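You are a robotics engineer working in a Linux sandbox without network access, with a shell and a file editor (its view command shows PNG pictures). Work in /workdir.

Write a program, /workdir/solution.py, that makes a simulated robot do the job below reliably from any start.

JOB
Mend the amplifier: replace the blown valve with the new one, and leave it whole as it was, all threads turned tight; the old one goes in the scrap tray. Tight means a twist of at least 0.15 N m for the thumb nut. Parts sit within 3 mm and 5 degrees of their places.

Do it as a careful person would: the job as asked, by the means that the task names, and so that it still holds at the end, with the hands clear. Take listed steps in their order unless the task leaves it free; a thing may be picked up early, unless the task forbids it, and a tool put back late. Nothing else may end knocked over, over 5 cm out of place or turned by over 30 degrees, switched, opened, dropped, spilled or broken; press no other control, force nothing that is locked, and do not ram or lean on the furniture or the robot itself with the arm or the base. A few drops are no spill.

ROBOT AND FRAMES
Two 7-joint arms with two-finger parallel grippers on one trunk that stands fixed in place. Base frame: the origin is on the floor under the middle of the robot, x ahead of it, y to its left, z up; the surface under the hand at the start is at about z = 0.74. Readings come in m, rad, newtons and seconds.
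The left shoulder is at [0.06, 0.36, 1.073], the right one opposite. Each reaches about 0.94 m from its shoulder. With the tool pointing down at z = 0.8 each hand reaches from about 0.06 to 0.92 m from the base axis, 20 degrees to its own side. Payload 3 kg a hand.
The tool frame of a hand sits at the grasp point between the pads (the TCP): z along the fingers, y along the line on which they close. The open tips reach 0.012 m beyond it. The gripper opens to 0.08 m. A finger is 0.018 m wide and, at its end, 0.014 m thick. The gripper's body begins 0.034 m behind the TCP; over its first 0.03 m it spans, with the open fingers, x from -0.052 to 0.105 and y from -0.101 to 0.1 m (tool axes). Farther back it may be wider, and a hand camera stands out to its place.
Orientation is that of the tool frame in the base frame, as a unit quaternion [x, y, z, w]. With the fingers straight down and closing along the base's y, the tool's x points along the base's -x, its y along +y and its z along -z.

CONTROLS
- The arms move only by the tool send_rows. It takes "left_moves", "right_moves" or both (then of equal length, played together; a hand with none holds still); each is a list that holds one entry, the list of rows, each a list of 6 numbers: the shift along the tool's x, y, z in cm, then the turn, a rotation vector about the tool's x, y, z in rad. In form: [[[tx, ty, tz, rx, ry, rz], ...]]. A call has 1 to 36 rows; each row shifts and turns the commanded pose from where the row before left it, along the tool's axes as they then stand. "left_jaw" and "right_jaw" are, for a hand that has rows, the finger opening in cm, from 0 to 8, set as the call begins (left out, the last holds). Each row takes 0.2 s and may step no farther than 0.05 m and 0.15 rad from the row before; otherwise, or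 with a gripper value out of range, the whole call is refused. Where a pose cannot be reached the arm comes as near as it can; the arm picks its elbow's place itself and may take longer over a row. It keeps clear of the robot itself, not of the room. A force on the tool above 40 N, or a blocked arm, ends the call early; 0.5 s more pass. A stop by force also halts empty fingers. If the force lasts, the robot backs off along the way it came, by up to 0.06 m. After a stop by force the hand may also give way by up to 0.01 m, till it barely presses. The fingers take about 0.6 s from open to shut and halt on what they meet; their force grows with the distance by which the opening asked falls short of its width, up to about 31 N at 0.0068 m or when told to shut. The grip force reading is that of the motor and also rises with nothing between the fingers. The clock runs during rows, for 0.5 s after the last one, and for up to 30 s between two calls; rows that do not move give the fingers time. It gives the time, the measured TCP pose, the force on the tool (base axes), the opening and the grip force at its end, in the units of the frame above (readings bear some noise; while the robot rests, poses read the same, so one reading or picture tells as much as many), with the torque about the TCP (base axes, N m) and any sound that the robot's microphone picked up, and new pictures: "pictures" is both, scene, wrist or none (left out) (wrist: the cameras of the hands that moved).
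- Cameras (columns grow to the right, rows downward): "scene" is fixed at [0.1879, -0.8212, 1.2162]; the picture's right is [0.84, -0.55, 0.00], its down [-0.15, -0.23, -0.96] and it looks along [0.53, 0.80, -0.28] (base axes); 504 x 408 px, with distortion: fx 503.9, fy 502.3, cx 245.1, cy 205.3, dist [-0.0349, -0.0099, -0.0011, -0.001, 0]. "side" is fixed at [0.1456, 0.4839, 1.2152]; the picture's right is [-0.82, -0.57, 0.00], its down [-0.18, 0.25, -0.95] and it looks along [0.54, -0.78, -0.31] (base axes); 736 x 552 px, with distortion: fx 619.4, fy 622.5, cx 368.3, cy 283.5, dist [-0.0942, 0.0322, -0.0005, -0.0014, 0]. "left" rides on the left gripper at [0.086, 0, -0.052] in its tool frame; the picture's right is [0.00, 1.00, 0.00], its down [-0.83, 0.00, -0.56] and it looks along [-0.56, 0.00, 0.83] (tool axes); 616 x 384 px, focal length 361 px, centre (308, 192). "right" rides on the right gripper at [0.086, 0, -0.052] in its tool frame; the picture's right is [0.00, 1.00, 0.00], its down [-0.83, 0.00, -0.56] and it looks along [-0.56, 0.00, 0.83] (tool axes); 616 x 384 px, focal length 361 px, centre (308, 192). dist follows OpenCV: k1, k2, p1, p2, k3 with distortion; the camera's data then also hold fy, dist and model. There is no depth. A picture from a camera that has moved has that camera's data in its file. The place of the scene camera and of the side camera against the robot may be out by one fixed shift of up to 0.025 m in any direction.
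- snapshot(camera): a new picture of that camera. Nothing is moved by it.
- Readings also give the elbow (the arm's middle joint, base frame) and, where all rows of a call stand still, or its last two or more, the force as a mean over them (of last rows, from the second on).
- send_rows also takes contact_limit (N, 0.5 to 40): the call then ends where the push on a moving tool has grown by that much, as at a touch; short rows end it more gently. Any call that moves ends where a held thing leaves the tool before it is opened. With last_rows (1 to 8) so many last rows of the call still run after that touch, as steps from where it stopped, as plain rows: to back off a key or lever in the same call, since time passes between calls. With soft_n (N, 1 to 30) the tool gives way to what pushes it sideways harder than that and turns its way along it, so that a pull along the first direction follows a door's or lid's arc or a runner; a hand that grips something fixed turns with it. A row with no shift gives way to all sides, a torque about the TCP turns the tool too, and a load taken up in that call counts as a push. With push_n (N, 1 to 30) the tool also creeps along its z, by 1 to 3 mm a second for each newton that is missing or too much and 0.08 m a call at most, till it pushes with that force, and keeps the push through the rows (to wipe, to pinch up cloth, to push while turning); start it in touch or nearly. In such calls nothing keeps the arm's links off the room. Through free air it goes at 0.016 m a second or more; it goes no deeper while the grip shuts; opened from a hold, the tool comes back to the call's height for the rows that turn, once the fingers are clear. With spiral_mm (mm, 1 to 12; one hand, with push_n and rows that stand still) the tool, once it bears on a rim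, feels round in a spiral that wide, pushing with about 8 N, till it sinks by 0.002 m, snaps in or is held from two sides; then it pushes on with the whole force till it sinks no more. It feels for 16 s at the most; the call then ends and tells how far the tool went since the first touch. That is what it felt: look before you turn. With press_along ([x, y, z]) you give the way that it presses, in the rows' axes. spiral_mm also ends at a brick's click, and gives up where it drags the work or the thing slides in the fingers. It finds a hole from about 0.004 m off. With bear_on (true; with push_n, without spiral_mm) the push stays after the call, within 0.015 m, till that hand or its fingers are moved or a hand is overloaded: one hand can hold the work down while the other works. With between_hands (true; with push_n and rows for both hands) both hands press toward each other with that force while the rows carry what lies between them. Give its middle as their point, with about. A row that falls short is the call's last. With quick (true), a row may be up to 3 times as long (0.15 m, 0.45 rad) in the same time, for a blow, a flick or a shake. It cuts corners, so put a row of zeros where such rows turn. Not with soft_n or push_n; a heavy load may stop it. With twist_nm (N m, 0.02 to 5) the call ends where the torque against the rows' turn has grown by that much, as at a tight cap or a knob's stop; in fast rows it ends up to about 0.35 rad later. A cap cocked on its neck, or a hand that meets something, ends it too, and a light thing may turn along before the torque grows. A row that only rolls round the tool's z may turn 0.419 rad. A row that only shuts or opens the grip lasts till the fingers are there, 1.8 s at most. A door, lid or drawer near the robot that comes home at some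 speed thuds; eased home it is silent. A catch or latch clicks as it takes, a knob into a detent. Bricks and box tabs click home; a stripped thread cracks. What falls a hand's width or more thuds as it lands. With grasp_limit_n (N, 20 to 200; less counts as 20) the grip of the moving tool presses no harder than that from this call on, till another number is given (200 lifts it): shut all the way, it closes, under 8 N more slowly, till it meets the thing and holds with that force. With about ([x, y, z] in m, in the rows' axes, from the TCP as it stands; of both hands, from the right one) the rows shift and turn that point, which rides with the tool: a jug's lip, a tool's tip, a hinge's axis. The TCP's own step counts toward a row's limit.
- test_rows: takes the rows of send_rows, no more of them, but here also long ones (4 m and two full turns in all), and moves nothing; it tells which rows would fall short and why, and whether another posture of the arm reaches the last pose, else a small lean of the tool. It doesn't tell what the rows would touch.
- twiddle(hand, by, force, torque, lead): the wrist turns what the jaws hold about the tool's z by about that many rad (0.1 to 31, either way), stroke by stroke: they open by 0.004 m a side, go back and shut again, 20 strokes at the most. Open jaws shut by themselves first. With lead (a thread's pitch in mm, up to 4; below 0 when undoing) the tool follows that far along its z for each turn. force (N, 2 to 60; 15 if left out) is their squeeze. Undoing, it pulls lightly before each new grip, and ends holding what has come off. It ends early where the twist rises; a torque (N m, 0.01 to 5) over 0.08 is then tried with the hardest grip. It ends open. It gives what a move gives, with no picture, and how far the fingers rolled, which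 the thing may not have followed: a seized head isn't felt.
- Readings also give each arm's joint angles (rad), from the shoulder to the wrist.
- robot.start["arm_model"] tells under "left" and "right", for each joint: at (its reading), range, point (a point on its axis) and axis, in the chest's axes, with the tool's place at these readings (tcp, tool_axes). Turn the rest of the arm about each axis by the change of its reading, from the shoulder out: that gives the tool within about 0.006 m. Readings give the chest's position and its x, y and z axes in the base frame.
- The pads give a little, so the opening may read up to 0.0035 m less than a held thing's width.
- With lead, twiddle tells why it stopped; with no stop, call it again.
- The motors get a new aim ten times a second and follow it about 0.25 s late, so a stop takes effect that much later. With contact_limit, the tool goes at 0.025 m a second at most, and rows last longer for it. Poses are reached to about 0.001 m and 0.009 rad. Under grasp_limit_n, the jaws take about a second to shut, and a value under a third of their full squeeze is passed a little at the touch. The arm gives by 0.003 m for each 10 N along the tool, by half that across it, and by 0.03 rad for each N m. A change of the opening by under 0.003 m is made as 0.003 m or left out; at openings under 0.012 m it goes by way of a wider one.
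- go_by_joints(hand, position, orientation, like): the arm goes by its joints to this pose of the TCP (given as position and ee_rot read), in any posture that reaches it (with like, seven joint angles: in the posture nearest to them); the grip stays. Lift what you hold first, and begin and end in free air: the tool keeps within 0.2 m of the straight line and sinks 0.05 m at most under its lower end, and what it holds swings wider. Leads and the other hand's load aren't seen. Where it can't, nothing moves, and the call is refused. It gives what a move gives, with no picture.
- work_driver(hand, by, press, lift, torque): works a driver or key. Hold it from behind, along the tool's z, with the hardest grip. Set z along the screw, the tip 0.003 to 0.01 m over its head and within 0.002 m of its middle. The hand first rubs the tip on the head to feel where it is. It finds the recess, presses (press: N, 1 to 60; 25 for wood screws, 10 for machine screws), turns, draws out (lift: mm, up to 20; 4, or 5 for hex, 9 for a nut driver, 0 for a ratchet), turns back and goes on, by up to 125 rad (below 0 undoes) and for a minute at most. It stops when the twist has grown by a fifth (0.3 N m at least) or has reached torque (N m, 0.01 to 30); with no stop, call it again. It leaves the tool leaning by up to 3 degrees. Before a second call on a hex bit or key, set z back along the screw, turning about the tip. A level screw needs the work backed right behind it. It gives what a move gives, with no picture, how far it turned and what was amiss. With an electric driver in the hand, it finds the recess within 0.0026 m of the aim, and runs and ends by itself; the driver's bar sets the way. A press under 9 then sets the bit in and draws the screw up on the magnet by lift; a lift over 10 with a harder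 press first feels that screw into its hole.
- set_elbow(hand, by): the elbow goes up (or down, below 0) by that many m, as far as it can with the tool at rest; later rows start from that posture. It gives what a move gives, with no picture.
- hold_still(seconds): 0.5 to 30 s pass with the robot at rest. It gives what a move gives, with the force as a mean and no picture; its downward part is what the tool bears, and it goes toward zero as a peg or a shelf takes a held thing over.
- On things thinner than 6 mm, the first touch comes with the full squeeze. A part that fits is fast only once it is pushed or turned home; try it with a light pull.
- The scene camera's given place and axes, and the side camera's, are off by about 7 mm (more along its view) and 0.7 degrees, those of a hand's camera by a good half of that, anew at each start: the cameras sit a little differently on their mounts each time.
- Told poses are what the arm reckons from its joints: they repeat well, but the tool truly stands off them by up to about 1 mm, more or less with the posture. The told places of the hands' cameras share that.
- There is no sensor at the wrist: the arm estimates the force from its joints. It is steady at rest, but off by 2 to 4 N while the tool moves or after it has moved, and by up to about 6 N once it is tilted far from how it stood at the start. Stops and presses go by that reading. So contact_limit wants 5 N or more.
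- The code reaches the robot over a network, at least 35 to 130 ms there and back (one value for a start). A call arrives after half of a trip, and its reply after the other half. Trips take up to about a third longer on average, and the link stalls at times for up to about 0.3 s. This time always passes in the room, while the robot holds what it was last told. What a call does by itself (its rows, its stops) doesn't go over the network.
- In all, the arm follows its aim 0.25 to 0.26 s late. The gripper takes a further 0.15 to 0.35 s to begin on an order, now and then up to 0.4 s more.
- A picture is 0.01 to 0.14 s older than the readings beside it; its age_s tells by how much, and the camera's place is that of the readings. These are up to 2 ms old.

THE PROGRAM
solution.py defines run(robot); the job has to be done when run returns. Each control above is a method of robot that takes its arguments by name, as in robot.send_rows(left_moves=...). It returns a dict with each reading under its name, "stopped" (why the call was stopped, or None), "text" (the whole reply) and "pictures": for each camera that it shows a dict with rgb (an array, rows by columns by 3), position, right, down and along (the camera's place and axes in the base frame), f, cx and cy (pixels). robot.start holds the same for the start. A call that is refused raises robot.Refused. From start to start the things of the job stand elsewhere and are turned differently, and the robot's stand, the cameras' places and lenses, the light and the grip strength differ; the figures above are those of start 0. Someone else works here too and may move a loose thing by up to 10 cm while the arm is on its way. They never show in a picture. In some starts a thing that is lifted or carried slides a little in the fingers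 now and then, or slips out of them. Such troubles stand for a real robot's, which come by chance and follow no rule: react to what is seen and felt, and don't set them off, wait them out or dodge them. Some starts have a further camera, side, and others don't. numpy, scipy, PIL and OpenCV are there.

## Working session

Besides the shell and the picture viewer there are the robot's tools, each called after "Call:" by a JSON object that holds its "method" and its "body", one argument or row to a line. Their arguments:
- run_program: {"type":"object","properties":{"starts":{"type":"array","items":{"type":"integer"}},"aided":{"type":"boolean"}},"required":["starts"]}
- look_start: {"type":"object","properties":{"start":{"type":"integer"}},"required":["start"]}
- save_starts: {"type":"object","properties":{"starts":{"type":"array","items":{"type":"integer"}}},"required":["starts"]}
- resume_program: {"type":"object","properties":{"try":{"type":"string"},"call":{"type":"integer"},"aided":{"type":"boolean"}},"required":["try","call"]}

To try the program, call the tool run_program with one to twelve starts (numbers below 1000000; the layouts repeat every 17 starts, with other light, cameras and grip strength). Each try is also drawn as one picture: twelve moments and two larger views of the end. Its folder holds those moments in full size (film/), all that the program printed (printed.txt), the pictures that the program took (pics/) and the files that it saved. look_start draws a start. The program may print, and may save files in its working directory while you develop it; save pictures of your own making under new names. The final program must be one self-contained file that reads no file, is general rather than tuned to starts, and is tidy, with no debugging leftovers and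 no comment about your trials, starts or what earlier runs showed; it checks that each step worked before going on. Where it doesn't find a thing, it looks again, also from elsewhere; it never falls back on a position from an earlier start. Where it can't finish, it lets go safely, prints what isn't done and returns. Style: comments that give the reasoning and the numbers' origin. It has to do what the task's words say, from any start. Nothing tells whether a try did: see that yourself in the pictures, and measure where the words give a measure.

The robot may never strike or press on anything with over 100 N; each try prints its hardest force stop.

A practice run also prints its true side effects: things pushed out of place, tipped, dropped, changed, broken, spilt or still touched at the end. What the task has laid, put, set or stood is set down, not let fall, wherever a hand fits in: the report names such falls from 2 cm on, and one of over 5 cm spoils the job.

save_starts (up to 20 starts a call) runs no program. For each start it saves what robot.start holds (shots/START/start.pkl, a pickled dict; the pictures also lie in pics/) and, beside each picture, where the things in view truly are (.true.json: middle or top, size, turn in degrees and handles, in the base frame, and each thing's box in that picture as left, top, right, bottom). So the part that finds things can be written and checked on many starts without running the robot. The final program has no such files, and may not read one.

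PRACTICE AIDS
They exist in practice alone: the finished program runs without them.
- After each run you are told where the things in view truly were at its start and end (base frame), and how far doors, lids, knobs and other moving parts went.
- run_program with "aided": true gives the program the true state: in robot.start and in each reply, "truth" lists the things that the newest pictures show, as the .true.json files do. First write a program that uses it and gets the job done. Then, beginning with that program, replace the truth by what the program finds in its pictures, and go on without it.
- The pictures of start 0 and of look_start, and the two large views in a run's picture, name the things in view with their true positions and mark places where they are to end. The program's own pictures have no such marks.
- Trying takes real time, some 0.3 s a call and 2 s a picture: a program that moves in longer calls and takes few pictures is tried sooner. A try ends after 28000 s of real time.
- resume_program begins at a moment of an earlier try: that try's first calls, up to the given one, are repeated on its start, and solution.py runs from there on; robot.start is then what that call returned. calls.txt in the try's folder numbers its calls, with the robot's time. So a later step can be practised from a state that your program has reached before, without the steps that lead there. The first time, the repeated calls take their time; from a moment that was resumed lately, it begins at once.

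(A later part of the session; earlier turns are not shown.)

Call:
{"method": "run_program", "body": {
  "starts": [3,5,9,11],
  "aided": true
}}

```text
start 3: the program ran to its end; ended at 1345 s after 921 calls; force stops 0; side effects: none; picture: runs/061_start3/film.png
truly, at the start (base frame, m): valve retainer middle [0.756, -0.145, 0.884], turned -90.0 degrees; valve cage middle [0.756, -0.145, 0.864], turned -90.0 degrees; valve middle [0.756, -0.1, 0.837], turned -90.0 degrees; valve middle [0.611, -0.35, 0.794], turned -82.0 degrees; thumb nut middle [0.756, -0.145, 0.895], turned -90.0 degrees; thumb nut middle [0.756, -0.044, 0.922], turned -90.0 degrees; thumb nut middle [0.756, -0.246, 0.922], turned -90.0 degrees; blown valve middle [0.756, -0.19, 0.837], turned -90.0 degrees; scrap top [0.621, -0.216, 0.744], turned -20.0 degrees; red plug middle [0.654, 0.256, 0.746], turned 90.0 degrees; red plug middle [0.654, 0.294, 0.746], turned 90.0 degrees; diffuser block middle [0.641, -0.433, 0.781], turned -96.0 degrees; valve holder middle [0.611, -0.35, 0.751], turned -82.0 degrees; red patch lead middle [0.753, 0.275, 0.743]; diffuser block middle [0.565, -0.435, 0.757], turned -90.0 degrees; orange plug middle [0.654, 0.328, 0.746], turned 90.0 degrees
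truly, at the end (base frame, m): valve retainer middle [0.756, -0.145, 0.884], turned -90.0 degrees; valve cage middle [0.756, -0.145, 0.864], turned -90.0 degrees; valve middle [0.756, -0.1, 0.837], turned -90.0 degrees; valve middle [0.611, -0.35, 0.794], turned -82.0 degrees; thumb nut middle [0.756, -0.145, 0.895], turned -90.0 degrees; thumb nut middle [0.756, -0.044, 0.922], turned -90.0 degrees; thumb nut middle [0.599, -0.081, 0.747], turned -122.0 degrees; blown valve middle [0.756, -0.19, 0.837], turned -90.0 degrees; scrap top [0.621, -0.216, 0.744], turned -20.0 degrees
stood at [0.455 0.235 0.784] 33 lean 1.26 [([0.459, 0.238, 0.753], 123.0, 90)]
Trying again: the right cage nut stood on its edge.
after [([0.599, -0.08, 0.747], 103.0, 0)] [ 0.6  -0.08  0.74]
stood at [ 0.625 -0.09   0.784] -20 lean 1.26 [([0.628, -0.09, 0.753], 70.0, 90)]
Trying again: the right cage nut stood on its edge.
after [([0.601, -0.08, 0.747], 179.0, 0)] [ 0.6  -0.08  0.74]
stood at [0.65  0.    0.784] -10 lean 1.26 [([0.656, -0.002, 0.753], -100.0, 90)]
Trying again: the right cage nut stood on its edge.
Trying again: the right cage nut lay upside down.
after [([0.6, -0.079, 0.747], -135.0, 0)] [ 0.6  -0.08  0.74]
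stood at [0.47  0.205 0.784] 44 lean 1.26 [([0.475, 0.21, 0.753], -46.0, 90)]
Trying again: the right cage nut stood on its edge.
after [([0.599, -0.081, 0.747], -122.0, 0)] [ 0.6  -0.08  0.74]
The new valve is in, and the amplifier is closed and tight.

start 5: the program ran to its end; ended at 1592 s after 1089 calls; force stops 0; side effects: none; picture: runs/061_start5/film.png
truly, at the start (base frame, m): valve retainer middle [0.656, 0.005, 0.884], turned -90.0 degrees; valve cage middle [0.656, 0.005, 0.864], turned -90.0 degrees; valve middle [0.656, 0.05, 0.837], turned -90.0 degrees; valve middle [0.631, -0.196, 0.794], turned -113.0 degrees; thumb nut middle [0.656, 0.005, 0.895], turned -90.0 degrees; thumb nut middle [0.656, 0.106, 0.922], turned -90.0 degrees; thumb nut middle [0.656, -0.096, 0.922], turned -90.0 degrees; blown valve middle [0.656, -0.04, 0.837], turned -90.0 degrees; scrap top [0.497, 0.06, 0.744], turned -94.0 degrees; diffuser block middle [0.541, -0.283, 0.781], turned -96.0 degrees; diffuser block middle [0.617, -0.283, 0.781], turned -91.0 degrees; diffuser block middle [0.693, -0.28, 0.793], turned -95.0 degrees; diffuser block middle [0.538, -0.36, 0.769], turned -87.0 degrees; diffuser block middle [0.465, -0.285, 0.757], turned -90.0 degrees; diffuser block middle [0.465, -0.36, 0.757], turned -84.0 degrees; diffuser block middle [0.538, -0.435, 0.757], turned -95.0 degrees
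truly, at the end (base frame, m): valve retainer middle [0.656, 0.005, 0.884], turned -90.0 degrees; valve cage middle [0.656, 0.005, 0.864], turned -90.0 degrees; valve middle [0.656, 0.05, 0.837], turned -90.0 degrees; valve middle [0.631, -0.196, 0.794], turned -113.0 degrees; thumb nut middle [0.656, 0.005, 0.895], turned -90.0 degrees; thumb nut middle [0.656, 0.106, 0.922], turned -90.0 degrees; thumb nut middle [0.501, -0.099, 0.747], turned 123.0 degrees; blown valve middle [0.656, -0.04, 0.837], turned -90.0 degrees; scrap top [0.497, 0.06, 0.744], turned -94.0 degrees; diffuser block middle [0.465, -0.51, 0.757], turned -85.0 degrees
stood at [ 0.54  -0.165  0.784] -46 lean 1.26 [([0.543, -0.168, 0.753], 44.0, 90)]
Trying again: the right cage nut stood on its edge.
Trying again: the right cage nut lay upside down.
after [([0.501, -0.099, 0.747], -167.0, 0)] [ 0.5  -0.1   0.74]
stood at [ 0.555 -0.135  0.784] -8 lean 1.26 [([0.558, -0.135, 0.753], -98.0, 90)]
Trying again: the right cage nut stood on its edge.
Trying again: the right cage nut lay upside down.
after [([0.5, -0.1, 0.747], -145.0, 0)] [ 0.5  -0.1   0.74]
stood at [ 0.515 -0.165  0.784] -36 lean 1.26 [([0.519, -0.168, 0.753], -128.0, 90)]
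Trying again: the right cage nut stood on its edge.
after [([0.502, -0.099, 0.747], 16.0, 0)] [ 0.5  -0.1   0.74]
stood at [ 0.515 -0.155  0.784] -36 lean 1.26 [([0.518, -0.157, 0.753], 54.0, 90)]
Trying again: the right cage nut stood on its edge.
after [([0.501, -0.099, 0.747], 123.0, 0)] [ 0.5  -0.1   0.74]
The new valve is in, and the amplifier is closed and tight.

start 9: the program ran to its end; ended at 1614 s after 1104 calls; force stops 0; side effects: none; picture: runs/061_start9/film.png
truly, at the start (base frame, m): valve retainer middle [0.756, -0.195, 0.884], turned -90.0 degrees; valve cage middle [0.756, -0.195, 0.864], turned -90.0 degrees; valve middle [0.756, -0.15, 0.837], turned -90.0 degrees; valve middle [0.633, -0.397, 0.794], turned -98.0 degrees; thumb nut middle [0.756, -0.195, 0.895], turned -90.0 degrees; thumb nut middle [0.756, -0.094, 0.922], turned -90.0 degrees; thumb nut middle [0.756, -0.296, 0.922], turned -90.0 degrees; blown valve middle [0.756, -0.24, 0.837], turned -90.0 degrees; scrap top [0.616, -0.069, 0.744], turned -91.0 degrees; diffuser block middle [0.565, -0.485, 0.757], turned -90.0 degrees; diffuser block middle [0.641, -0.483, 0.781], turned -96.0 degrees; valve holder middle [0.633, -0.397, 0.751], turned -98.0 degrees; red plug middle [0.654, 0.206, 0.746], turned 90.0 degrees; red plug middle [0.654, 0.244, 0.746], turned 90.0 degrees; orange plug middle [0.654, 0.278, 0.746], turned 90.0 degrees; diffuser block middle [0.565, -0.56, 0.757], turned -84.0 degrees
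truly, at the end (base frame, m): valve retainer middle [0.756, -0.195, 0.884], turned -90.0 degrees; valve cage middle [0.756, -0.195, 0.864], turned -90.0 degrees; valve middle [0.756, -0.15, 0.837], turned -90.0 degrees; valve middle [0.633, -0.397, 0.794], turned -98.0 degrees; thumb nut middle [0.756, -0.195, 0.895], turned -90.0 degrees; thumb nut middle [0.756, -0.094, 0.922], turned -90.0 degrees; thumb nut middle [0.529, 0.161, 0.747], turned 117.0 degrees; blown valve middle [0.756, -0.24, 0.837], turned -90.0 degrees; scrap top [0.616, -0.069, 0.744], turned -91.0 degrees
stood at [0.445 0.155 0.784] 3 lean 1.26 [([0.447, 0.155, 0.753], 93.0, 90)]
Trying again: the right cage nut stood on its edge.
after [([0.609, -0.279, 0.747], 78.0, 0)] [ 0.61 -0.28  0.74]
Trying again: the right cage nut slipped out of the fingers.
Trying again: the right cage nut lay upside down.
stood at [0.47  0.165 0.784] 83 lean 1.26 [([0.47, 0.168, 0.753], 173.0, 90)]
Trying again: the right cage nut stood on its edge.
Trying again: the right cage nut stood on its edge.
after [([0.529, 0.161, 0.747], 68.0, 0)] [0.53 0.16 0.74]
Trying again: the right cage nut slipped out of the fingers.
stood at [0.52  0.165 0.784] -5 lean 1.26 [([0.524, 0.165, 0.753], 85.0, 90)]
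Trying again: the right cage nut stood on its edge.
after [([0.53, 0.161, 0.747], 115.0, 0)] [0.53 0.16 0.74]
stood at [0.505 0.17  0.784] -5 lean 1.26 [([0.508, 0.17, 0.753], 85.0, 90)]
Trying again: the right cage nut stood on its edge.
after [([0.529, 0.161, 0.747], 117.0, 0)] [0.53 0.16 0.74]
The new valve is in, and the amplifier is closed and tight.

start 11: the program ran to its end; ended at 1422 s after 968 calls; force stops 0; side effects: none; picture: runs/061_start11/film.png
truly, at the start (base frame, m): valve retainer middle [0.656, -0.195, 0.884], turned -90.0 degrees; valve cage middle [0.656, -0.195, 0.864], turned -90.0 degrees; valve middle [0.656, -0.15, 0.837], turned -90.0 degrees; valve middle [0.494, -0.334, 0.794], turned -93.0 degrees; thumb nut middle [0.656, -0.195, 0.895], turned -90.0 degrees; thumb nut middle [0.656, -0.094, 0.922], turned -90.0 degrees; thumb nut middle [0.656, -0.296, 0.922], turned -90.0 degrees; blown valve middle [0.656, -0.24, 0.837], turned -90.0 degrees; scrap top [0.498, -0.041, 0.744], turned -82.0 degrees; diffuser block middle [0.541, -0.483, 0.781], turned -96.0 degrees; red patch lead middle [0.653, 0.225, 0.743]; diffuser block middle [0.617, -0.483, 0.781], turned -91.0 degrees; diffuser block middle [0.693, -0.48, 0.793], turned -95.0 degrees; red plug middle [0.554, 0.206, 0.746], turned 90.0 degrees; red plug middle [0.554, 0.244, 0.746], turned 90.0 degrees; valve holder middle [0.494, -0.334, 0.751], turned -93.0 degrees
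truly, at the end (base frame, m): valve retainer middle [0.656, -0.195, 0.884], turned -90.0 degrees; valve cage middle [0.656, -0.195, 0.864], turned -90.0 degrees; valve middle [0.656, -0.15, 0.837], turned -90.0 degrees; valve middle [0.494, -0.334, 0.794], turned -93.0 degrees; thumb nut middle [0.656, -0.195, 0.895], turned -90.0 degrees; thumb nut middle [0.656, -0.094, 0.922], turned -90.0 degrees; thumb nut middle [0.51, -0.209, 0.747], turned -31.0 degrees; blown valve middle [0.656, -0.24, 0.837], turned -90.0 degrees; scrap top [0.498, -0.041, 0.744], turned -82.0 degrees; diffuser block middle [0.465, -0.56, 0.757], turned -84.0 degrees; diffuser block middle [0.465, -0.71, 0.757], turned -85.0 degrees; diffuser block middle [0.465, -0.485, 0.757], turned -90.0 degrees
stood at [0.5   0.18  0.784] -12 lean 1.26 [([0.502, 0.18, 0.753], 73.0, 90)]
Trying again: the right cage nut stood on its edge.
after [([0.508, -0.21, 0.747], 89.0, 0)] [ 0.51 -0.21  0.74]
stood at [0.39  0.25  0.784] 42 lean 1.26 [([0.391, 0.251, 0.753], 132.0, 90)]
Trying again: the right cage nut stood on its edge.
after [([0.508, -0.209, 0.747], 63.0, 0)] [ 0.51 -0.21  0.74]
stood at [0.415 0.15  0.784] 17 lean 1.26 [([0.418, 0.151, 0.753], 103.0, 90)]
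Trying again: the right cage nut stood on its edge.
Trying again: the right cage nut stood on its edge.
after [([0.509, -0.21, 0.747], 6.0, 0)] [ 0.51 -0.21  0.74]
stood at [0.375 0.205 0.784] 39 lean 1.26 [([0.378, 0.208, 0.753], 122.0, 90)]
Trying again: the right cage nut stood on its edge.
after [([0.51, -0.209, 0.747], -31.0, 0)] [ 0.51 -0.21  0.74]
The new valve is in, and the amplifier is closed and tight.
```

```bash
cd /workdir && cp main_056.py solution.py
```

```text
(no output)
```

```bash
cd /workdir && cp main.py main_062.py && cp main.py solution.py && python -c "import solution" && (python -m pyflakes solution.py 2>&1 | head -5); awk 'length>120' solution.py | wc -l; grep -n -i "open(\|pickle\|truth\|start [0-9]\|trial\|debug" solution.py
```

```text
python3.13: No module named pyflakes
0
```

Call:
{"method": "run_program", "body": {
  "starts": [236,237,238,239,240,241,242,243,244,245,246,247]
}}

```text
start 236: the program ran to its end; ended at 1408 s after 944 calls; force stops 1, the hardest at 372 N; side effects: none; picture: runs/062_start236/film.png
truly, at the start (base frame, m): valve retainer middle [0.706, 0.055, 0.884], turned -90.0 degrees; valve cage middle [0.706, 0.055, 0.864], turned -90.0 degrees; valve middle [0.706, 0.1, 0.837], turned -90.0 degrees; valve middle [0.575, -0.054, 0.794], turned -87.0 degrees; thumb nut middle [0.706, 0.055, 0.895], turned -90.0 degrees; thumb nut middle [0.706, 0.156, 0.922], turned -90.0 degrees; thumb nut middle [0.706, -0.046, 0.922], turned -90.0 degrees; blown valve middle [0.706, 0.01, 0.837], turned -90.0 degrees; scrap top [0.553, 0.164, 0.744], turned -70.0 degrees; diffuser block middle [0.591, -0.233, 0.781], turned -96.0 degrees; diffuser block middle [0.515, -0.235, 0.757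], turned -90.0 degrees; diffuser block middle [0.588, -0.31, 0.769], turned -87.0 degrees; diffuser block middle [0.667, -0.233, 0.781], turned -91.0 degrees; diffuser block middle [0.515, -0.31, 0.757], turned -84.0 degrees; diffuser block middle [0.743, -0.23, 0.793], turned -95.0 degrees; diffuser block middle [0.588, -0.385, 0.757], turned -95.0 degrees
truly, at the end (base frame, m): valve retainer middle [0.705, 0.055, 0.884], turned -90.0 degrees; valve cage middle [0.705, 0.056, 0.864], turned -90.0 degrees; valve middle [0.705, 0.1, 0.837], turned -90.0 degrees; valve middle [0.705, 0.01, 0.837], turned -90.0 degrees; thumb nut middle [0.705, 0.055, 0.895], turned 13.0 degrees; thumb nut middle [0.705, 0.156, 0.922], turned -2.0 degrees; thumb nut middle [0.705, -0.046, 0.922], turned -87.0 degrees; blown valve middle [0.545, 0.166, 0.76], turned 79.0 degrees; scrap top [0.553, 0.164, 0.744], turned -70.0 degrees
Trying again: the hand met something while it turned the left cage nut.
The new valve is in, and the amplifier is closed and tight.

start 237: the program ran to its end; ended at 1326 s after 878 calls; force stops 0; side effects: none; picture: runs/062_start237/film.png
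truly, at the start (base frame, m): valve retainer middle [0.656, -0.245, 0.884], turned -90.0 degrees; valve cage middle [0.656, -0.245, 0.864], turned -90.0 degrees; valve middle [0.656, -0.2, 0.837], turned -90.0 degrees; valve middle [0.516, -0.438, 0.794], turned -63.0 degrees; thumb nut middle [0.656, -0.245, 0.895], turned -90.0 degrees; thumb nut middle [0.656, -0.144, 0.922], turned -90.0 degrees; thumb nut middle [0.656, -0.346, 0.922], turned -90.0 degrees; blown valve middle [0.656, -0.29, 0.837], turned -90.0 degrees; scrap top [0.511, -0.099, 0.744], turned -84.0 degrees; red plug middle [0.554, 0.156, 0.746], turned 90.0 degrees; scrap tray middle [0.511, -0.099, 0.757], turned -84.0 degrees; red patch lead middle [0.653, 0.175, 0.743]; diffuser block middle [0.541, -0.533, 0.781], turned -96.0 degrees; red plug middle [0.554, 0.194, 0.746], turned 90.0 degrees; diffuser block middle [0.465, -0.535, 0.757], turned -90.0 degrees; valve holder middle [0.516, -0.438, 0.751], turned -63.0 degrees
truly, at the end (base frame, m): valve retainer middle [0.656, -0.246, 0.884], turned -90.0 degrees; valve cage middle [0.656, -0.246, 0.864], turned -90.0 degrees; valve middle [0.656, -0.2, 0.837], turned -90.0 degrees; valve middle [0.656, -0.29, 0.837], turned -90.0 degrees; thumb nut middle [0.656, -0.245, 0.895], turned -16.0 degrees; thumb nut middle [0.656, -0.144, 0.922], turned -39.0 degrees; thumb nut middle [0.656, -0.346, 0.922], turned -10.0 degrees; blown valve middle [0.508, -0.104, 0.76], turned 129.0 degrees; scrap top [0.511, -0.099, 0.744], turned -84.0 degrees; diffuser block middle [0.465, -0.61, 0.757], turned -84.0 degrees; diffuser block middle [0.465, -0.535, 0.757], turned -90.0 degrees; diffuser block middle [0.465, -0.76, 0.757], turned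 -85.0 degrees; diffuser block middle [0.541, -0.533, 0.781], turned -96.0 degrees; diffuser block middle [0.538, -0.61, 0.769], turned -87.0 degrees
The new valve is in, and the amplifier is closed and tight.

start 238: the program ran to its end; ended at 1480 s after 977 calls; force stops 3, the hardest at 40 N; side effects: none; picture: runs/062_start238/film.png
truly, at the start (base frame, m): valve retainer middle [0.706, -0.195, 0.884], turned -90.0 degrees; valve cage middle [0.706, -0.195, 0.864], turned -90.0 degrees; valve middle [0.706, -0.15, 0.837], turned -90.0 degrees; valve middle [0.554, -0.271, 0.794], turned -101.0 degrees; thumb nut middle [0.706, -0.195, 0.895], turned -90.0 degrees; thumb nut middle [0.706, -0.094, 0.922], turned -90.0 degrees; thumb nut middle [0.706, -0.296, 0.922], turned -90.0 degrees; blown valve middle [0.706, -0.24, 0.837], turned -90.0 degrees; scrap top [0.565, -0.108, 0.744], turned -78.0 degrees; scrap tray middle [0.565, -0.108, 0.757], turned -78.0 degrees; red plug middle [0.604, 0.206, 0.746], turned 90.0 degrees
truly, at the end (base frame, m): valve retainer middle [0.705, -0.196, 0.884], turned -90.0 degrees; valve cage middle [0.705, -0.194, 0.864], turned -90.0 degrees; valve middle [0.705, -0.15, 0.837], turned -90.0 degrees; valve middle [0.705, -0.24, 0.837], turned -90.0 degrees; thumb nut middle [0.705, -0.195, 0.895], turned -27.0 degrees; thumb nut middle [0.705, -0.094, 0.922], turned -60.0 degrees; thumb nut middle [0.705, -0.296, 0.922], turned -57.0 degrees; blown valve middle [0.557, -0.112, 0.76], turned 103.0 degrees; scrap top [0.564, -0.111, 0.744], turned -79.0 degrees
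Trying again: could not pick up the retainer.
The new valve is in, and the amplifier is closed and tight.

start 239: the program ran to its end; ended at 1476 s after 973 calls; force stops 0; side effects: none; picture: runs/062_start239/film.png
truly, at the start (base frame, m): valve retainer middle [0.656, 0.005, 0.884], turned -90.0 degrees; valve cage middle [0.656, 0.005, 0.864], turned -90.0 degrees; valve middle [0.656, 0.05, 0.837], turned -90.0 degrees; valve middle [0.544, -0.095, 0.794], turned -90.0 degrees; thumb nut middle [0.656, 0.005, 0.895], turned -90.0 degrees; thumb nut middle [0.656, 0.106, 0.922], turned -90.0 degrees; thumb nut middle [0.656, -0.096, 0.922], turned -90.0 degrees; blown valve middle [0.656, -0.04, 0.837], turned -90.0 degrees; scrap top [0.511, 0.093, 0.744], turned -105.0 degrees; diffuser block middle [0.541, -0.283, 0.781], turned -96.0 degrees; red plug middle [0.554, 0.406, 0.746], turned 90.0 degrees; valve holder middle [0.544, -0.095, 0.751], turned -90.0 degrees; diffuser block middle [0.617, -0.283, 0.781], turned -91.0 degrees; diffuser block middle [0.465, -0.285, 0.757], turned -90.0 degrees; red plug middle [0.554, 0.444, 0.746], turned 90.0 degrees; scrap tray middle [0.511, 0.093, 0.757], turned -105.0 degrees
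truly, at the end (base frame, m): valve retainer middle [0.656, 0.006, 0.884], turned -90.0 degrees; valve cage middle [0.656, 0.004, 0.864], turned -90.0 degrees; valve middle [0.656, 0.05, 0.837], turned -90.0 degrees; valve middle [0.656, -0.04, 0.837], turned -90.0 degrees; thumb nut middle [0.656, 0.005, 0.895], turned -28.0 degrees; thumb nut middle [0.656, 0.106, 0.922], turned 31.0 degrees; thumb nut middle [0.656, -0.096, 0.922], turned -4.0 degrees; blown valve middle [0.503, 0.09, 0.76], turned 107.0 degrees; scrap top [0.511, 0.093, 0.744], turned -105.0 degrees; diffuser block middle [0.465, -0.51, 0.757], turned -85.0 degrees
The new valve is in, and the amplifier is closed and tight.

start 240: the program ran to its end; ended at 1468 s after 944 calls; force stops 0; side effects: none; picture: runs/062_start240/film.png
truly, at the start (base frame, m): valve retainer middle [0.706, 0.055, 0.884], turned -90.0 degrees; valve cage middle [0.706, 0.055, 0.864], turned -90.0 degrees; valve middle [0.706, 0.1, 0.837], turned -90.0 degrees; valve middle [0.577, -0.085, 0.794], turned -67.0 degrees; thumb nut middle [0.706, 0.055, 0.895], turned -90.0 degrees; thumb nut middle [0.706, 0.156, 0.922], turned -90.0 degrees; thumb nut middle [0.706, -0.046, 0.922], turned -90.0 degrees; blown valve middle [0.706, 0.01, 0.837], turned -90.0 degrees; scrap top [0.563, 0.09, 0.744], turned -117.0 degrees; diffuser block middle [0.591, -0.233, 0.781], turned -96.0 degrees; diffuser block middle [0.515, -0.235, 0.757], turned -90.0 degrees; scrap tray middle [0.563, 0.09, 0.757], turned -117.0 degrees
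truly, at the end (base frame, m): valve retainer middle [0.705, 0.055, 0.884], turned -90.0 degrees; valve cage middle [0.706, 0.055, 0.864], turned -90.0 degrees; valve middle [0.705, 0.1, 0.837], turned -90.0 degrees; valve middle [0.705, 0.01, 0.837], turned -90.0 degrees; thumb nut middle [0.705, 0.055, 0.895], turned -67.0 degrees; thumb nut middle [0.706, 0.156, 0.922], turned 12.0 degrees; thumb nut middle [0.705, -0.046, 0.922], turned -2.0 degrees; blown valve middle [0.561, 0.095, 0.76], turned 61.0 degrees; scrap top [0.563, 0.09, 0.744], turned -117.0 degrees
Trying again: the retainer slipped out of the fingers.
The new valve is in, and the amplifier is closed and tight.

start 241: the program ran to its end; ended at 1340 s after 854 calls; force stops 1, the hardest at 40 N; side effects: none; picture: runs/062_start241/film.png
truly, at the start (base frame, m): valve retainer middle [0.756, -0.145, 0.884], turned -90.0 degrees; valve cage middle [0.756, -0.145, 0.864], turned -90.0 degrees; valve middle [0.756, -0.1, 0.837], turned -90.0 degrees; valve middle [0.611, -0.351, 0.794], turned -82.0 degrees; thumb nut middle [0.756, -0.145, 0.895], turned -90.0 degrees; thumb nut middle [0.756, -0.044, 0.922], turned -90.0 degrees; thumb nut middle [0.756, -0.246, 0.922], turned -90.0 degrees; blown valve middle [0.756, -0.19, 0.837], turned -90.0 degrees; scrap top [0.621, -0.216, 0.744], turned -20.0 degrees; diffuser block middle [0.641, -0.433, 0.781], turned -96.0 degrees; diffuser block middle [0.565, -0.435, 0.757], turned -90.0 degrees; diffuser block middle [0.565, -0.51, 0.757], turned -84.0 degrees; diffuser block middle [0.638, -0.51, 0.769], turned -87.0 degrees; valve holder middle [0.611, -0.351, 0.751], turned -82.0 degrees; diffuser block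 middle [0.717, -0.433, 0.781], turned -91.0 degrees
truly, at the end (base frame, m): valve retainer middle [0.756, -0.146, 0.884], turned -89.0 degrees; valve cage middle [0.757, -0.144, 0.864], turned -90.0 degrees; valve middle [0.756, -0.1, 0.837], turned -90.0 degrees; valve middle [0.756, -0.19, 0.837], turned -90.0 degrees; thumb nut middle [0.756, -0.145, 0.895], turned -83.0 degrees; thumb nut middle [0.756, -0.044, 0.922], turned 17.0 degrees; thumb nut middle [0.756, -0.246, 0.922], turned -40.0 degrees; blown valve middle [0.617, -0.22, 0.76], turned 93.0 degrees; scrap top [0.62, -0.216, 0.744], turned -20.0 degrees
The new valve is in, and the amplifier is closed and tight.

start 242: the program ran to its end; ended at 1372 s after 913 calls; force stops 0; side effects: none; picture: runs/062_start242/film.png
truly, at the start (base frame, m): valve retainer middle [0.706, -0.195, 0.884], turned -90.0 degrees; valve cage middle [0.706, -0.195, 0.864], turned -90.0 degrees; valve middle [0.706, -0.15, 0.837], turned -90.0 degrees; valve middle [0.589, -0.272, 0.794], turned -118.0 degrees; thumb nut middle [0.706, -0.195, 0.895], turned -90.0 degrees; thumb nut middle [0.706, -0.094, 0.922], turned -90.0 degrees; thumb nut middle [0.706, -0.296, 0.922], turned -90.0 degrees; blown valve middle [0.706, -0.24, 0.837], turned -90.0 degrees; scrap top [0.57, -0.048, 0.744], turned -100.0 degrees; diffuser block middle [0.591, -0.483, 0.781], turned -96.0 degrees; red plug middle [0.604, 0.206, 0.746], turned 90.0 degrees; valve holder middle [0.589, -0.272, 0.751], turned -118.0 degrees; diffuser block middle [0.515, -0.485, 0.757], turned -90.0 degrees; diffuser block middle [0.667, -0.483, 0.781], turned -91.0 degrees; red plug middle [0.604, 0.244,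 0.746], turned 90.0 degrees; scrap tray middle [0.57, -0.048, 0.757], turned -100.0 degrees
truly, at the end (base frame, m): valve retainer middle [0.706, -0.195, 0.884], turned -90.0 degrees; valve cage middle [0.706, -0.194, 0.864], turned -90.0 degrees; valve middle [0.705, -0.15, 0.837], turned -90.0 degrees; valve middle [0.705, -0.24, 0.837], turned -91.0 degrees; thumb nut middle [0.705, -0.195, 0.895], turned -80.0 degrees; thumb nut middle [0.706, -0.094, 0.922], turned 14.0 degrees; thumb nut middle [0.705, -0.296, 0.922], turned -25.0 degrees; blown valve middle [0.579, -0.045, 0.76], turned 111.0 degrees; scrap top [0.57, -0.048, 0.744], turned -100.0 degrees
Trying again: the cage slipped out of the fingers.
The new valve is in, and the amplifier is closed and tight.

start 243: the program ran to its end; ended at 1641 s after 1088 calls; force stops 1, the hardest at 40 N; side effects: none; picture: runs/062_start243/film.png
truly, at the start (base frame, m): valve retainer middle [0.656, 0.005, 0.884], turned -90.0 degrees; valve cage middle [0.656, 0.005, 0.864], turned -90.0 degrees; valve middle [0.656, 0.05, 0.837], turned -90.0 degrees; valve middle [0.631, -0.196, 0.794], turned -113.0 degrees; thumb nut middle [0.656, 0.005, 0.895], turned -90.0 degrees; thumb nut middle [0.656, 0.106, 0.922], turned -90.0 degrees; thumb nut middle [0.656, -0.096, 0.922], turned -90.0 degrees; blown valve middle [0.656, -0.04, 0.837], turned -90.0 degrees; scrap top [0.497, 0.061, 0.744], turned -94.0 degrees; diffuser block middle [0.541, -0.283, 0.781], turned -96.0 degrees; diffuser block middle [0.617, -0.283, 0.781], turned -91.0 degrees; diffuser block middle [0.465, -0.285, 0.757], turned -90.0 degrees
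truly, at the end (base frame, m): valve retainer middle [0.656, 0.006, 0.884], turned -90.0 degrees; valve cage middle [0.656, 0.005, 0.864], turned -90.0 degrees; valve middle [0.656, 0.05, 0.837], turned -90.0 degrees; valve middle [0.656, -0.04, 0.837], turned -90.0 degrees; thumb nut middle [0.656, 0.005, 0.895], turned -35.0 degrees; thumb nut middle [0.656, 0.106, 0.922], turned -46.0 degrees; thumb nut middle [0.656, -0.096, 0.922], turned -10.0 degrees; blown valve middle [0.489, 0.059, 0.76], turned 118.0 degrees; scrap top [0.497, 0.061, 0.744], turned -94.0 degrees; diffuser block middle [0.465, -0.51, 0.757], turned -85.0 degrees
Trying again: the right cage nut slipped out of the fingers.
Trying again: the cage slipped out of the fingers.
The new valve is in, and the amplifier is closed and tight.

start 244: the program ran to its end; ended at 1466 s after 955 calls; force stops 0; side effects: none; picture: runs/062_start244/film.png
truly, at the start (base frame, m): valve retainer middle [0.656, 0.005, 0.884], turned -90.0 degrees; valve cage middle [0.656, 0.005, 0.864], turned -90.0 degrees; valve middle [0.656, 0.05, 0.837], turned -90.0 degrees; valve middle [0.514, -0.093, 0.794], turned -69.0 degrees; thumb nut middle [0.656, 0.005, 0.895], turned -90.0 degrees; thumb nut middle [0.656, 0.106, 0.922], turned -90.0 degrees; thumb nut middle [0.656, -0.096, 0.922], turned -90.0 degrees; blown valve middle [0.656, -0.04, 0.837], turned -90.0 degrees; scrap top [0.498, 0.108, 0.744], turned -94.0 degrees; diffuser block middle [0.693, -0.28, 0.793], turned -95.0 degrees; diffuser block middle [0.617, -0.283, 0.781], turned -91.0 degrees; diffuser block middle [0.541, -0.283, 0.781], turned -96.0 degrees
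truly, at the end (base frame, m): valve retainer middle [0.656, 0.006, 0.884], turned -90.0 degrees; valve cage middle [0.657, 0.004, 0.864], turned -90.0 degrees; valve middle [0.656, 0.05, 0.837], turned -90.0 degrees; valve middle [0.656, -0.04, 0.837], turned -90.0 degrees; thumb nut middle [0.656, 0.005, 0.895], turned -41.0 degrees; thumb nut middle [0.656, 0.106, 0.922], turned -160.0 degrees; thumb nut middle [0.656, -0.096, 0.922], turned 65.0 degrees; blown valve middle [0.492, 0.105, 0.76], turned 118.0 degrees; scrap top [0.498, 0.108, 0.744], turned -94.0 degrees; diffuser block middle [0.465, -0.51, 0.757], turned -85.0 degrees
The new valve is in, and the amplifier is closed and tight.

start 245: the program ran to its end; ended at 1664 s after 1107 calls; force stops 0; side effects: none; picture: runs/062_start245/film.png
truly, at the start (base frame, m): valve retainer middle [0.656, -0.145, 0.884], turned -90.0 degrees; valve cage middle [0.656, -0.145, 0.864], turned -90.0 degrees; valve middle [0.656, -0.1, 0.837], turned -90.0 degrees; valve middle [0.511, -0.285, 0.794], turned -80.0 degrees; thumb nut middle [0.656, -0.145, 0.895], turned -90.0 degrees; thumb nut middle [0.656, -0.044, 0.922], turned -90.0 degrees; thumb nut middle [0.656, -0.246, 0.922], turned -90.0 degrees; blown valve middle [0.656, -0.19, 0.837], turned -90.0 degrees; scrap top [0.516, 0.008, 0.744], turned -97.0 degrees; diffuser block middle [0.541, -0.433, 0.781], turned -96.0 degrees; valve holder middle [0.511, -0.285, 0.751], turned -80.0 degrees; diffuser block middle [0.465, -0.435, 0.757], turned -90.0 degrees
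truly, at the end (base frame, m): valve retainer middle [0.656, -0.146, 0.884], turned -90.0 degrees; valve cage middle [0.656, -0.144, 0.864], turned -90.0 degrees; valve middle [0.655, -0.1, 0.837], turned -90.0 degrees; valve middle [0.655, -0.19, 0.837], turned -90.0 degrees; thumb nut middle [0.655, -0.145, 0.895], turned -12.0 degrees; thumb nut middle [0.656, -0.044, 0.922], turned -151.0 degrees; thumb nut middle [0.655, -0.246, 0.922], turned -81.0 degrees; blown valve middle [0.511, 0.004, 0.76], turned 115.0 degrees; scrap top [0.516, 0.008, 0.744], turned -97.0 degrees; diffuser block middle [0.465, -0.66, 0.757], turned -85.0 degrees; diffuser block middle [0.465, -0.51, 0.757], turned -84.0 degrees
Trying again: the left cage nut slipped out of the fingers.
Trying again: the left cage nut lay upside down.
The new valve is in, and the amplifier is closed and tight.

start 246: the program ran to its end; ended at 1365 s after 868 calls; force stops 0; side effects: none; picture: runs/062_start246/film.png
truly, at the start (base frame, m): valve retainer middle [0.706, -0.195, 0.884], turned -90.0 degrees; valve cage middle [0.706, -0.195, 0.864], turned -90.0 degrees; valve middle [0.706, -0.15, 0.837], turned -90.0 degrees; valve middle [0.521, -0.322, 0.794], turned -67.0 degrees; thumb nut middle [0.706, -0.094, 0.922], turned -90.0 degrees; thumb nut middle [0.706, -0.296, 0.922], turned -90.0 degrees; blown valve middle [0.706, -0.24, 0.837], turned -90.0 degrees; scrap top [0.549, -0.118, 0.744], turned -73.0 degrees; diffuser block middle [0.591, -0.483, 0.781], turned -96.0 degrees; diffuser block middle [0.515, -0.485, 0.757], turned -90.0 degrees; diffuser block middle [0.667, -0.483, 0.781], turned -91.0 degrees; scrap tray middle [0.549, -0.118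, 0.757], turned -73.0 degrees; diffuser block middle [0.588, -0.56, 0.769], turned -87.0 degrees
truly, at the end (base frame, m): valve retainer middle [0.706, -0.195, 0.884], turned -90.0 degrees; valve cage middle [0.706, -0.195, 0.864], turned -90.0 degrees; valve middle [0.706, -0.15, 0.837], turned -90.0 degrees; valve middle [0.706, -0.24, 0.837], turned -90.0 degrees; thumb nut middle [0.706, -0.195, 0.895], turned -48.0 degrees; thumb nut middle [0.706, -0.094, 0.922], turned -36.0 degrees; thumb nut middle [0.706, -0.296, 0.922], turned 47.0 degrees; blown valve middle [0.543, -0.115, 0.76], turned 140.0 degrees; scrap top [0.547, -0.107, 0.744], turned -72.0 degrees
The new valve is in, and the amplifier is closed and tight.

start 247: the program ran to its end; ended at 1572 s after 973 calls; force stops 0; side effects: none; picture: runs/062_start247/film.png
truly, at the start (base frame, m): valve retainer middle [0.756, -0.195, 0.884], turned -90.0 degrees; valve cage middle [0.756, -0.195, 0.864], turned -90.0 degrees; valve middle [0.756, -0.15, 0.837], turned -90.0 degrees; valve middle [0.633, -0.397, 0.794], turned -98.0 degrees; thumb nut middle [0.756, -0.195, 0.895], turned -90.0 degrees; thumb nut middle [0.756, -0.094, 0.922], turned -90.0 degrees; thumb nut middle [0.756, -0.296, 0.922], turned -90.0 degrees; blown valve middle [0.756, -0.24, 0.837], turned -90.0 degrees; scrap top [0.616, -0.069, 0.744], turned -91.0 degrees; diffuser block middle [0.641, -0.483, 0.781], turned -96.0 degrees; scrap tray middle [0.616, -0.069, 0.757], turned -91.0 degrees; valve holder middle [0.633, -0.397, 0.751], turned -98.0 degrees
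truly, at the end (base frame, m): valve retainer middle [0.755, -0.195, 0.884], turned -90.0 degrees; valve cage middle [0.756, -0.195, 0.864], turned -90.0 degrees; valve middle [0.755, -0.15, 0.837], turned -90.0 degrees; valve middle [0.755, -0.24, 0.837], turned -89.0 degrees; thumb nut middle [0.755, -0.195, 0.895], turned -44.0 degrees; thumb nut middle [0.755, -0.094, 0.922], turned -32.0 degrees; thumb nut middle [0.755, -0.296, 0.922], turned -83.0 degrees; blown valve middle [0.607, -0.08, 0.76], turned 137.0 degrees; scrap top [0.616, -0.069, 0.744], turned -91.0 degrees
Trying again: the cage slipped out of the fingers.
Trying again: the cage lay on its side.
The new valve is in, and the amplifier is closed and tight.
```

```bash
cd /workdir; for s in 236 238 241 243; do echo "== $s"; grep -n "passed its limit\|blocked" runs/062_start$s/calls.txt | cut -c1-260; done; echo; head -3 runs/062_start236/calls.txt | cut -c1-300; n=$(grep -n "passed its limit\|blocked" runs/062_start236/calls.txt | head -1 | cut -d: -f1); sed -n "$((n-30)),$((n+12))p" runs/062_start236/calls.txt | cut -c1-230
```

```text
== 236
== 238
== 241
== 243

1 3.0 s go_by_joints
2 4.5 s send_rows
3 6.5 s go_by_jointssed: invalid option -- '3'
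Usage: sed [OPTION]... {script-only-if-no-other-script} [input-file]...

  -n, --quiet, --silent
                 suppress automatic printing of pattern space
      --debug
                 annotate program execution
  -e script, --expression=script
                 add the script to the commands to be executed
  -f script-file, --file=script-file
                 add the contents of script-file to the commands to be executed
  --follow-symlinks
                 follow symlinks when processing in place
  -i[SUFFIX], --in-place[=SUFFIX]
                 edit files in place (makes backup if SUFFIX supplied)
  -l N, --line-length=N
                 specify the desired line-wrap length for the 'l' command
  --posix
                 disable all GNU extensions.
  -E, -r, --regexp-extended
                 use extended regular expressions in the script
                 (for portability use POSIX -E).
  -s, --separate
                 consider files as separate rather than as a single,
                 continuous long stream.
      --sandbox
                 operate in sandbox mode (disable e/r/w commands).
  -u, --unbuffered
                 load minimal amounts of data from the input files and flush
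                 the output buffers more often
  -z, --null-data
                 separate lines by NUL characters
      --help     display this help and exit
      --version  output version information and exit

If no -e, --expression, -f, or --file option is given, then the first
non-option argument is taken as the sed script to interpret.  All
remaining arguments are names of input files; if no input files are
specified, then the standard input is read.

GNU sed home page: <https://www.gnu.org/software/sed/>.
General help using GNU software: <https://www.gnu.org/gethelp/>.
```

View /workdir/runs/062_start236/film.png

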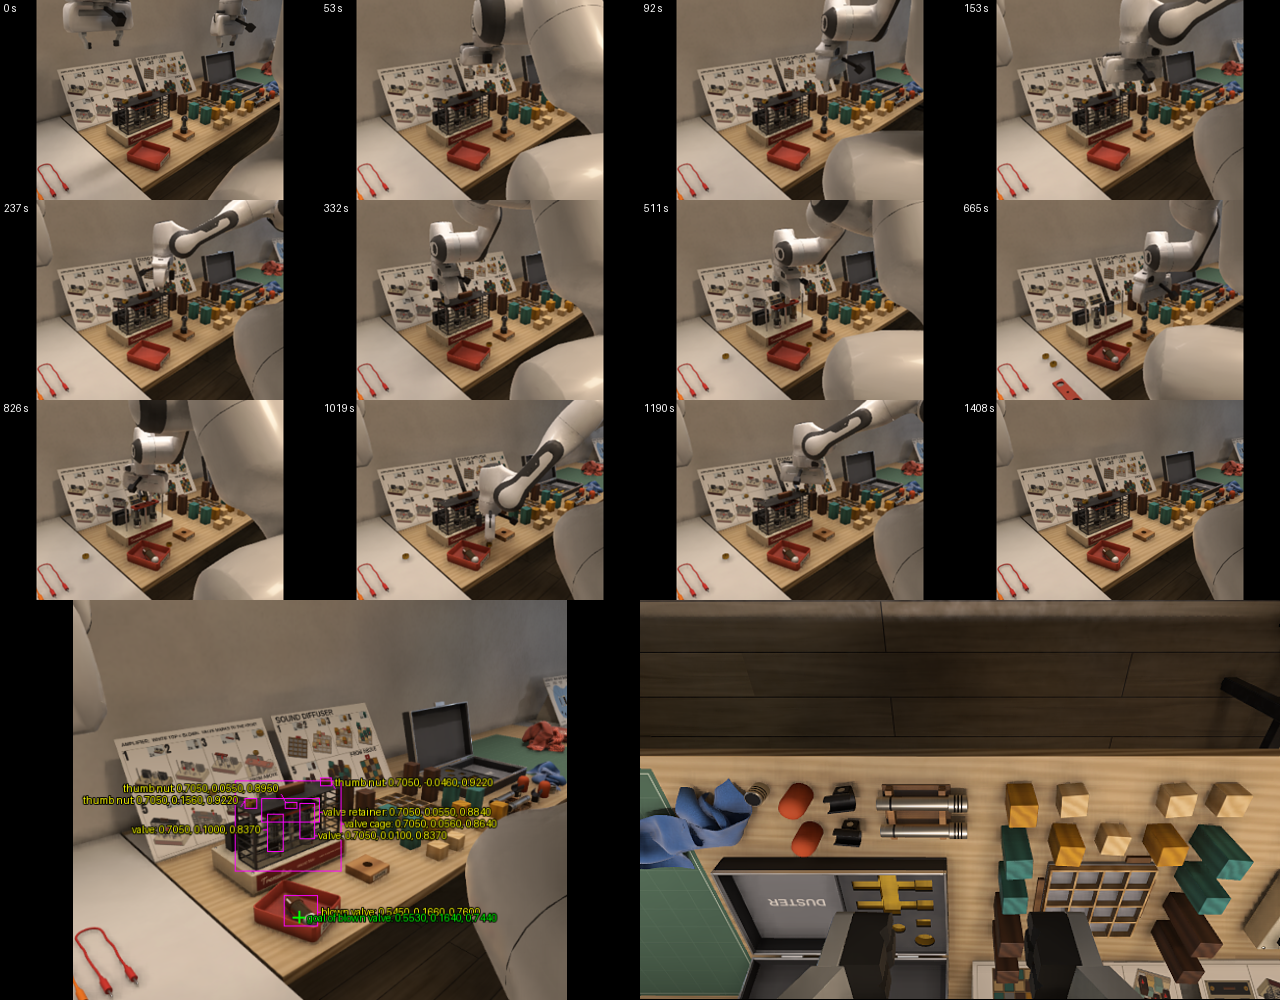

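```bash
cd /workdir; cmp solution.py main_062.py && echo same; cat runs/062_start236/printed.txt; ls runs/062_start236; ls runs/062_start236/pics | grep png | tr '\n' ' '; wc -l runs/062_start236/calls.txt main.py
```

```text
same
Trying again: the hand met something while it turned the left cage nut.
The new valve is in, and the amplifier is closed and tight.
calls.txt
film
film.png
pics
printed.txt
solution.py
000_left.png 000_right.png 000_scene.png 000_side.png 006_left.png 010_left.png 016_right.png 020_right.png 026_left.png 030_left.png 033_left.png 037_left.png 041_left.png 046_left.png 050_left.png 055_left.png 060_left.png 065_left.png 069_left.png 074_left.png 080_left.png 086_left.png 094_right.png 097_right.png 101_right.png 104_right.png 108_right.png 112_right.png 117_right.png 121_right.png 127_right.png 132_right.png 138_right.png 202_right.png 212_right.png 218_right.png 230_left.png 290_left.png 300_left.png 306_left.png 317_left.png 328_left.png 335_left.png 342_left.png 400_left.png 410_left.png 416_left.png 430_left.png 439_left.png 445_left.png 451_left.png 455_left.png 467_left.png 470_left.png 478_left.png 486_left.png 496_left.png 497_left.png 501_left.png 507_left.png 514_left.png 521_left.png 531_left.png 551_left.png 557_left.png 564_left.png 568_left.png 578_left.png 591_left.png 598_left.png 620_left.png 630_left.png 634_left.png 707_left.png 712_left.png 720_left.png 731_left.png 734_left.png 748_right.png 755_right.png 777_right.png 787_right.png 798_right.png 872_left.png 878_left.png 897_left.png 907_left.png 912_left.png 969_left.png 974_left.png 979_left.png    944 runs/062_start236/calls.txt
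  1917 main.py
  2861 total
```

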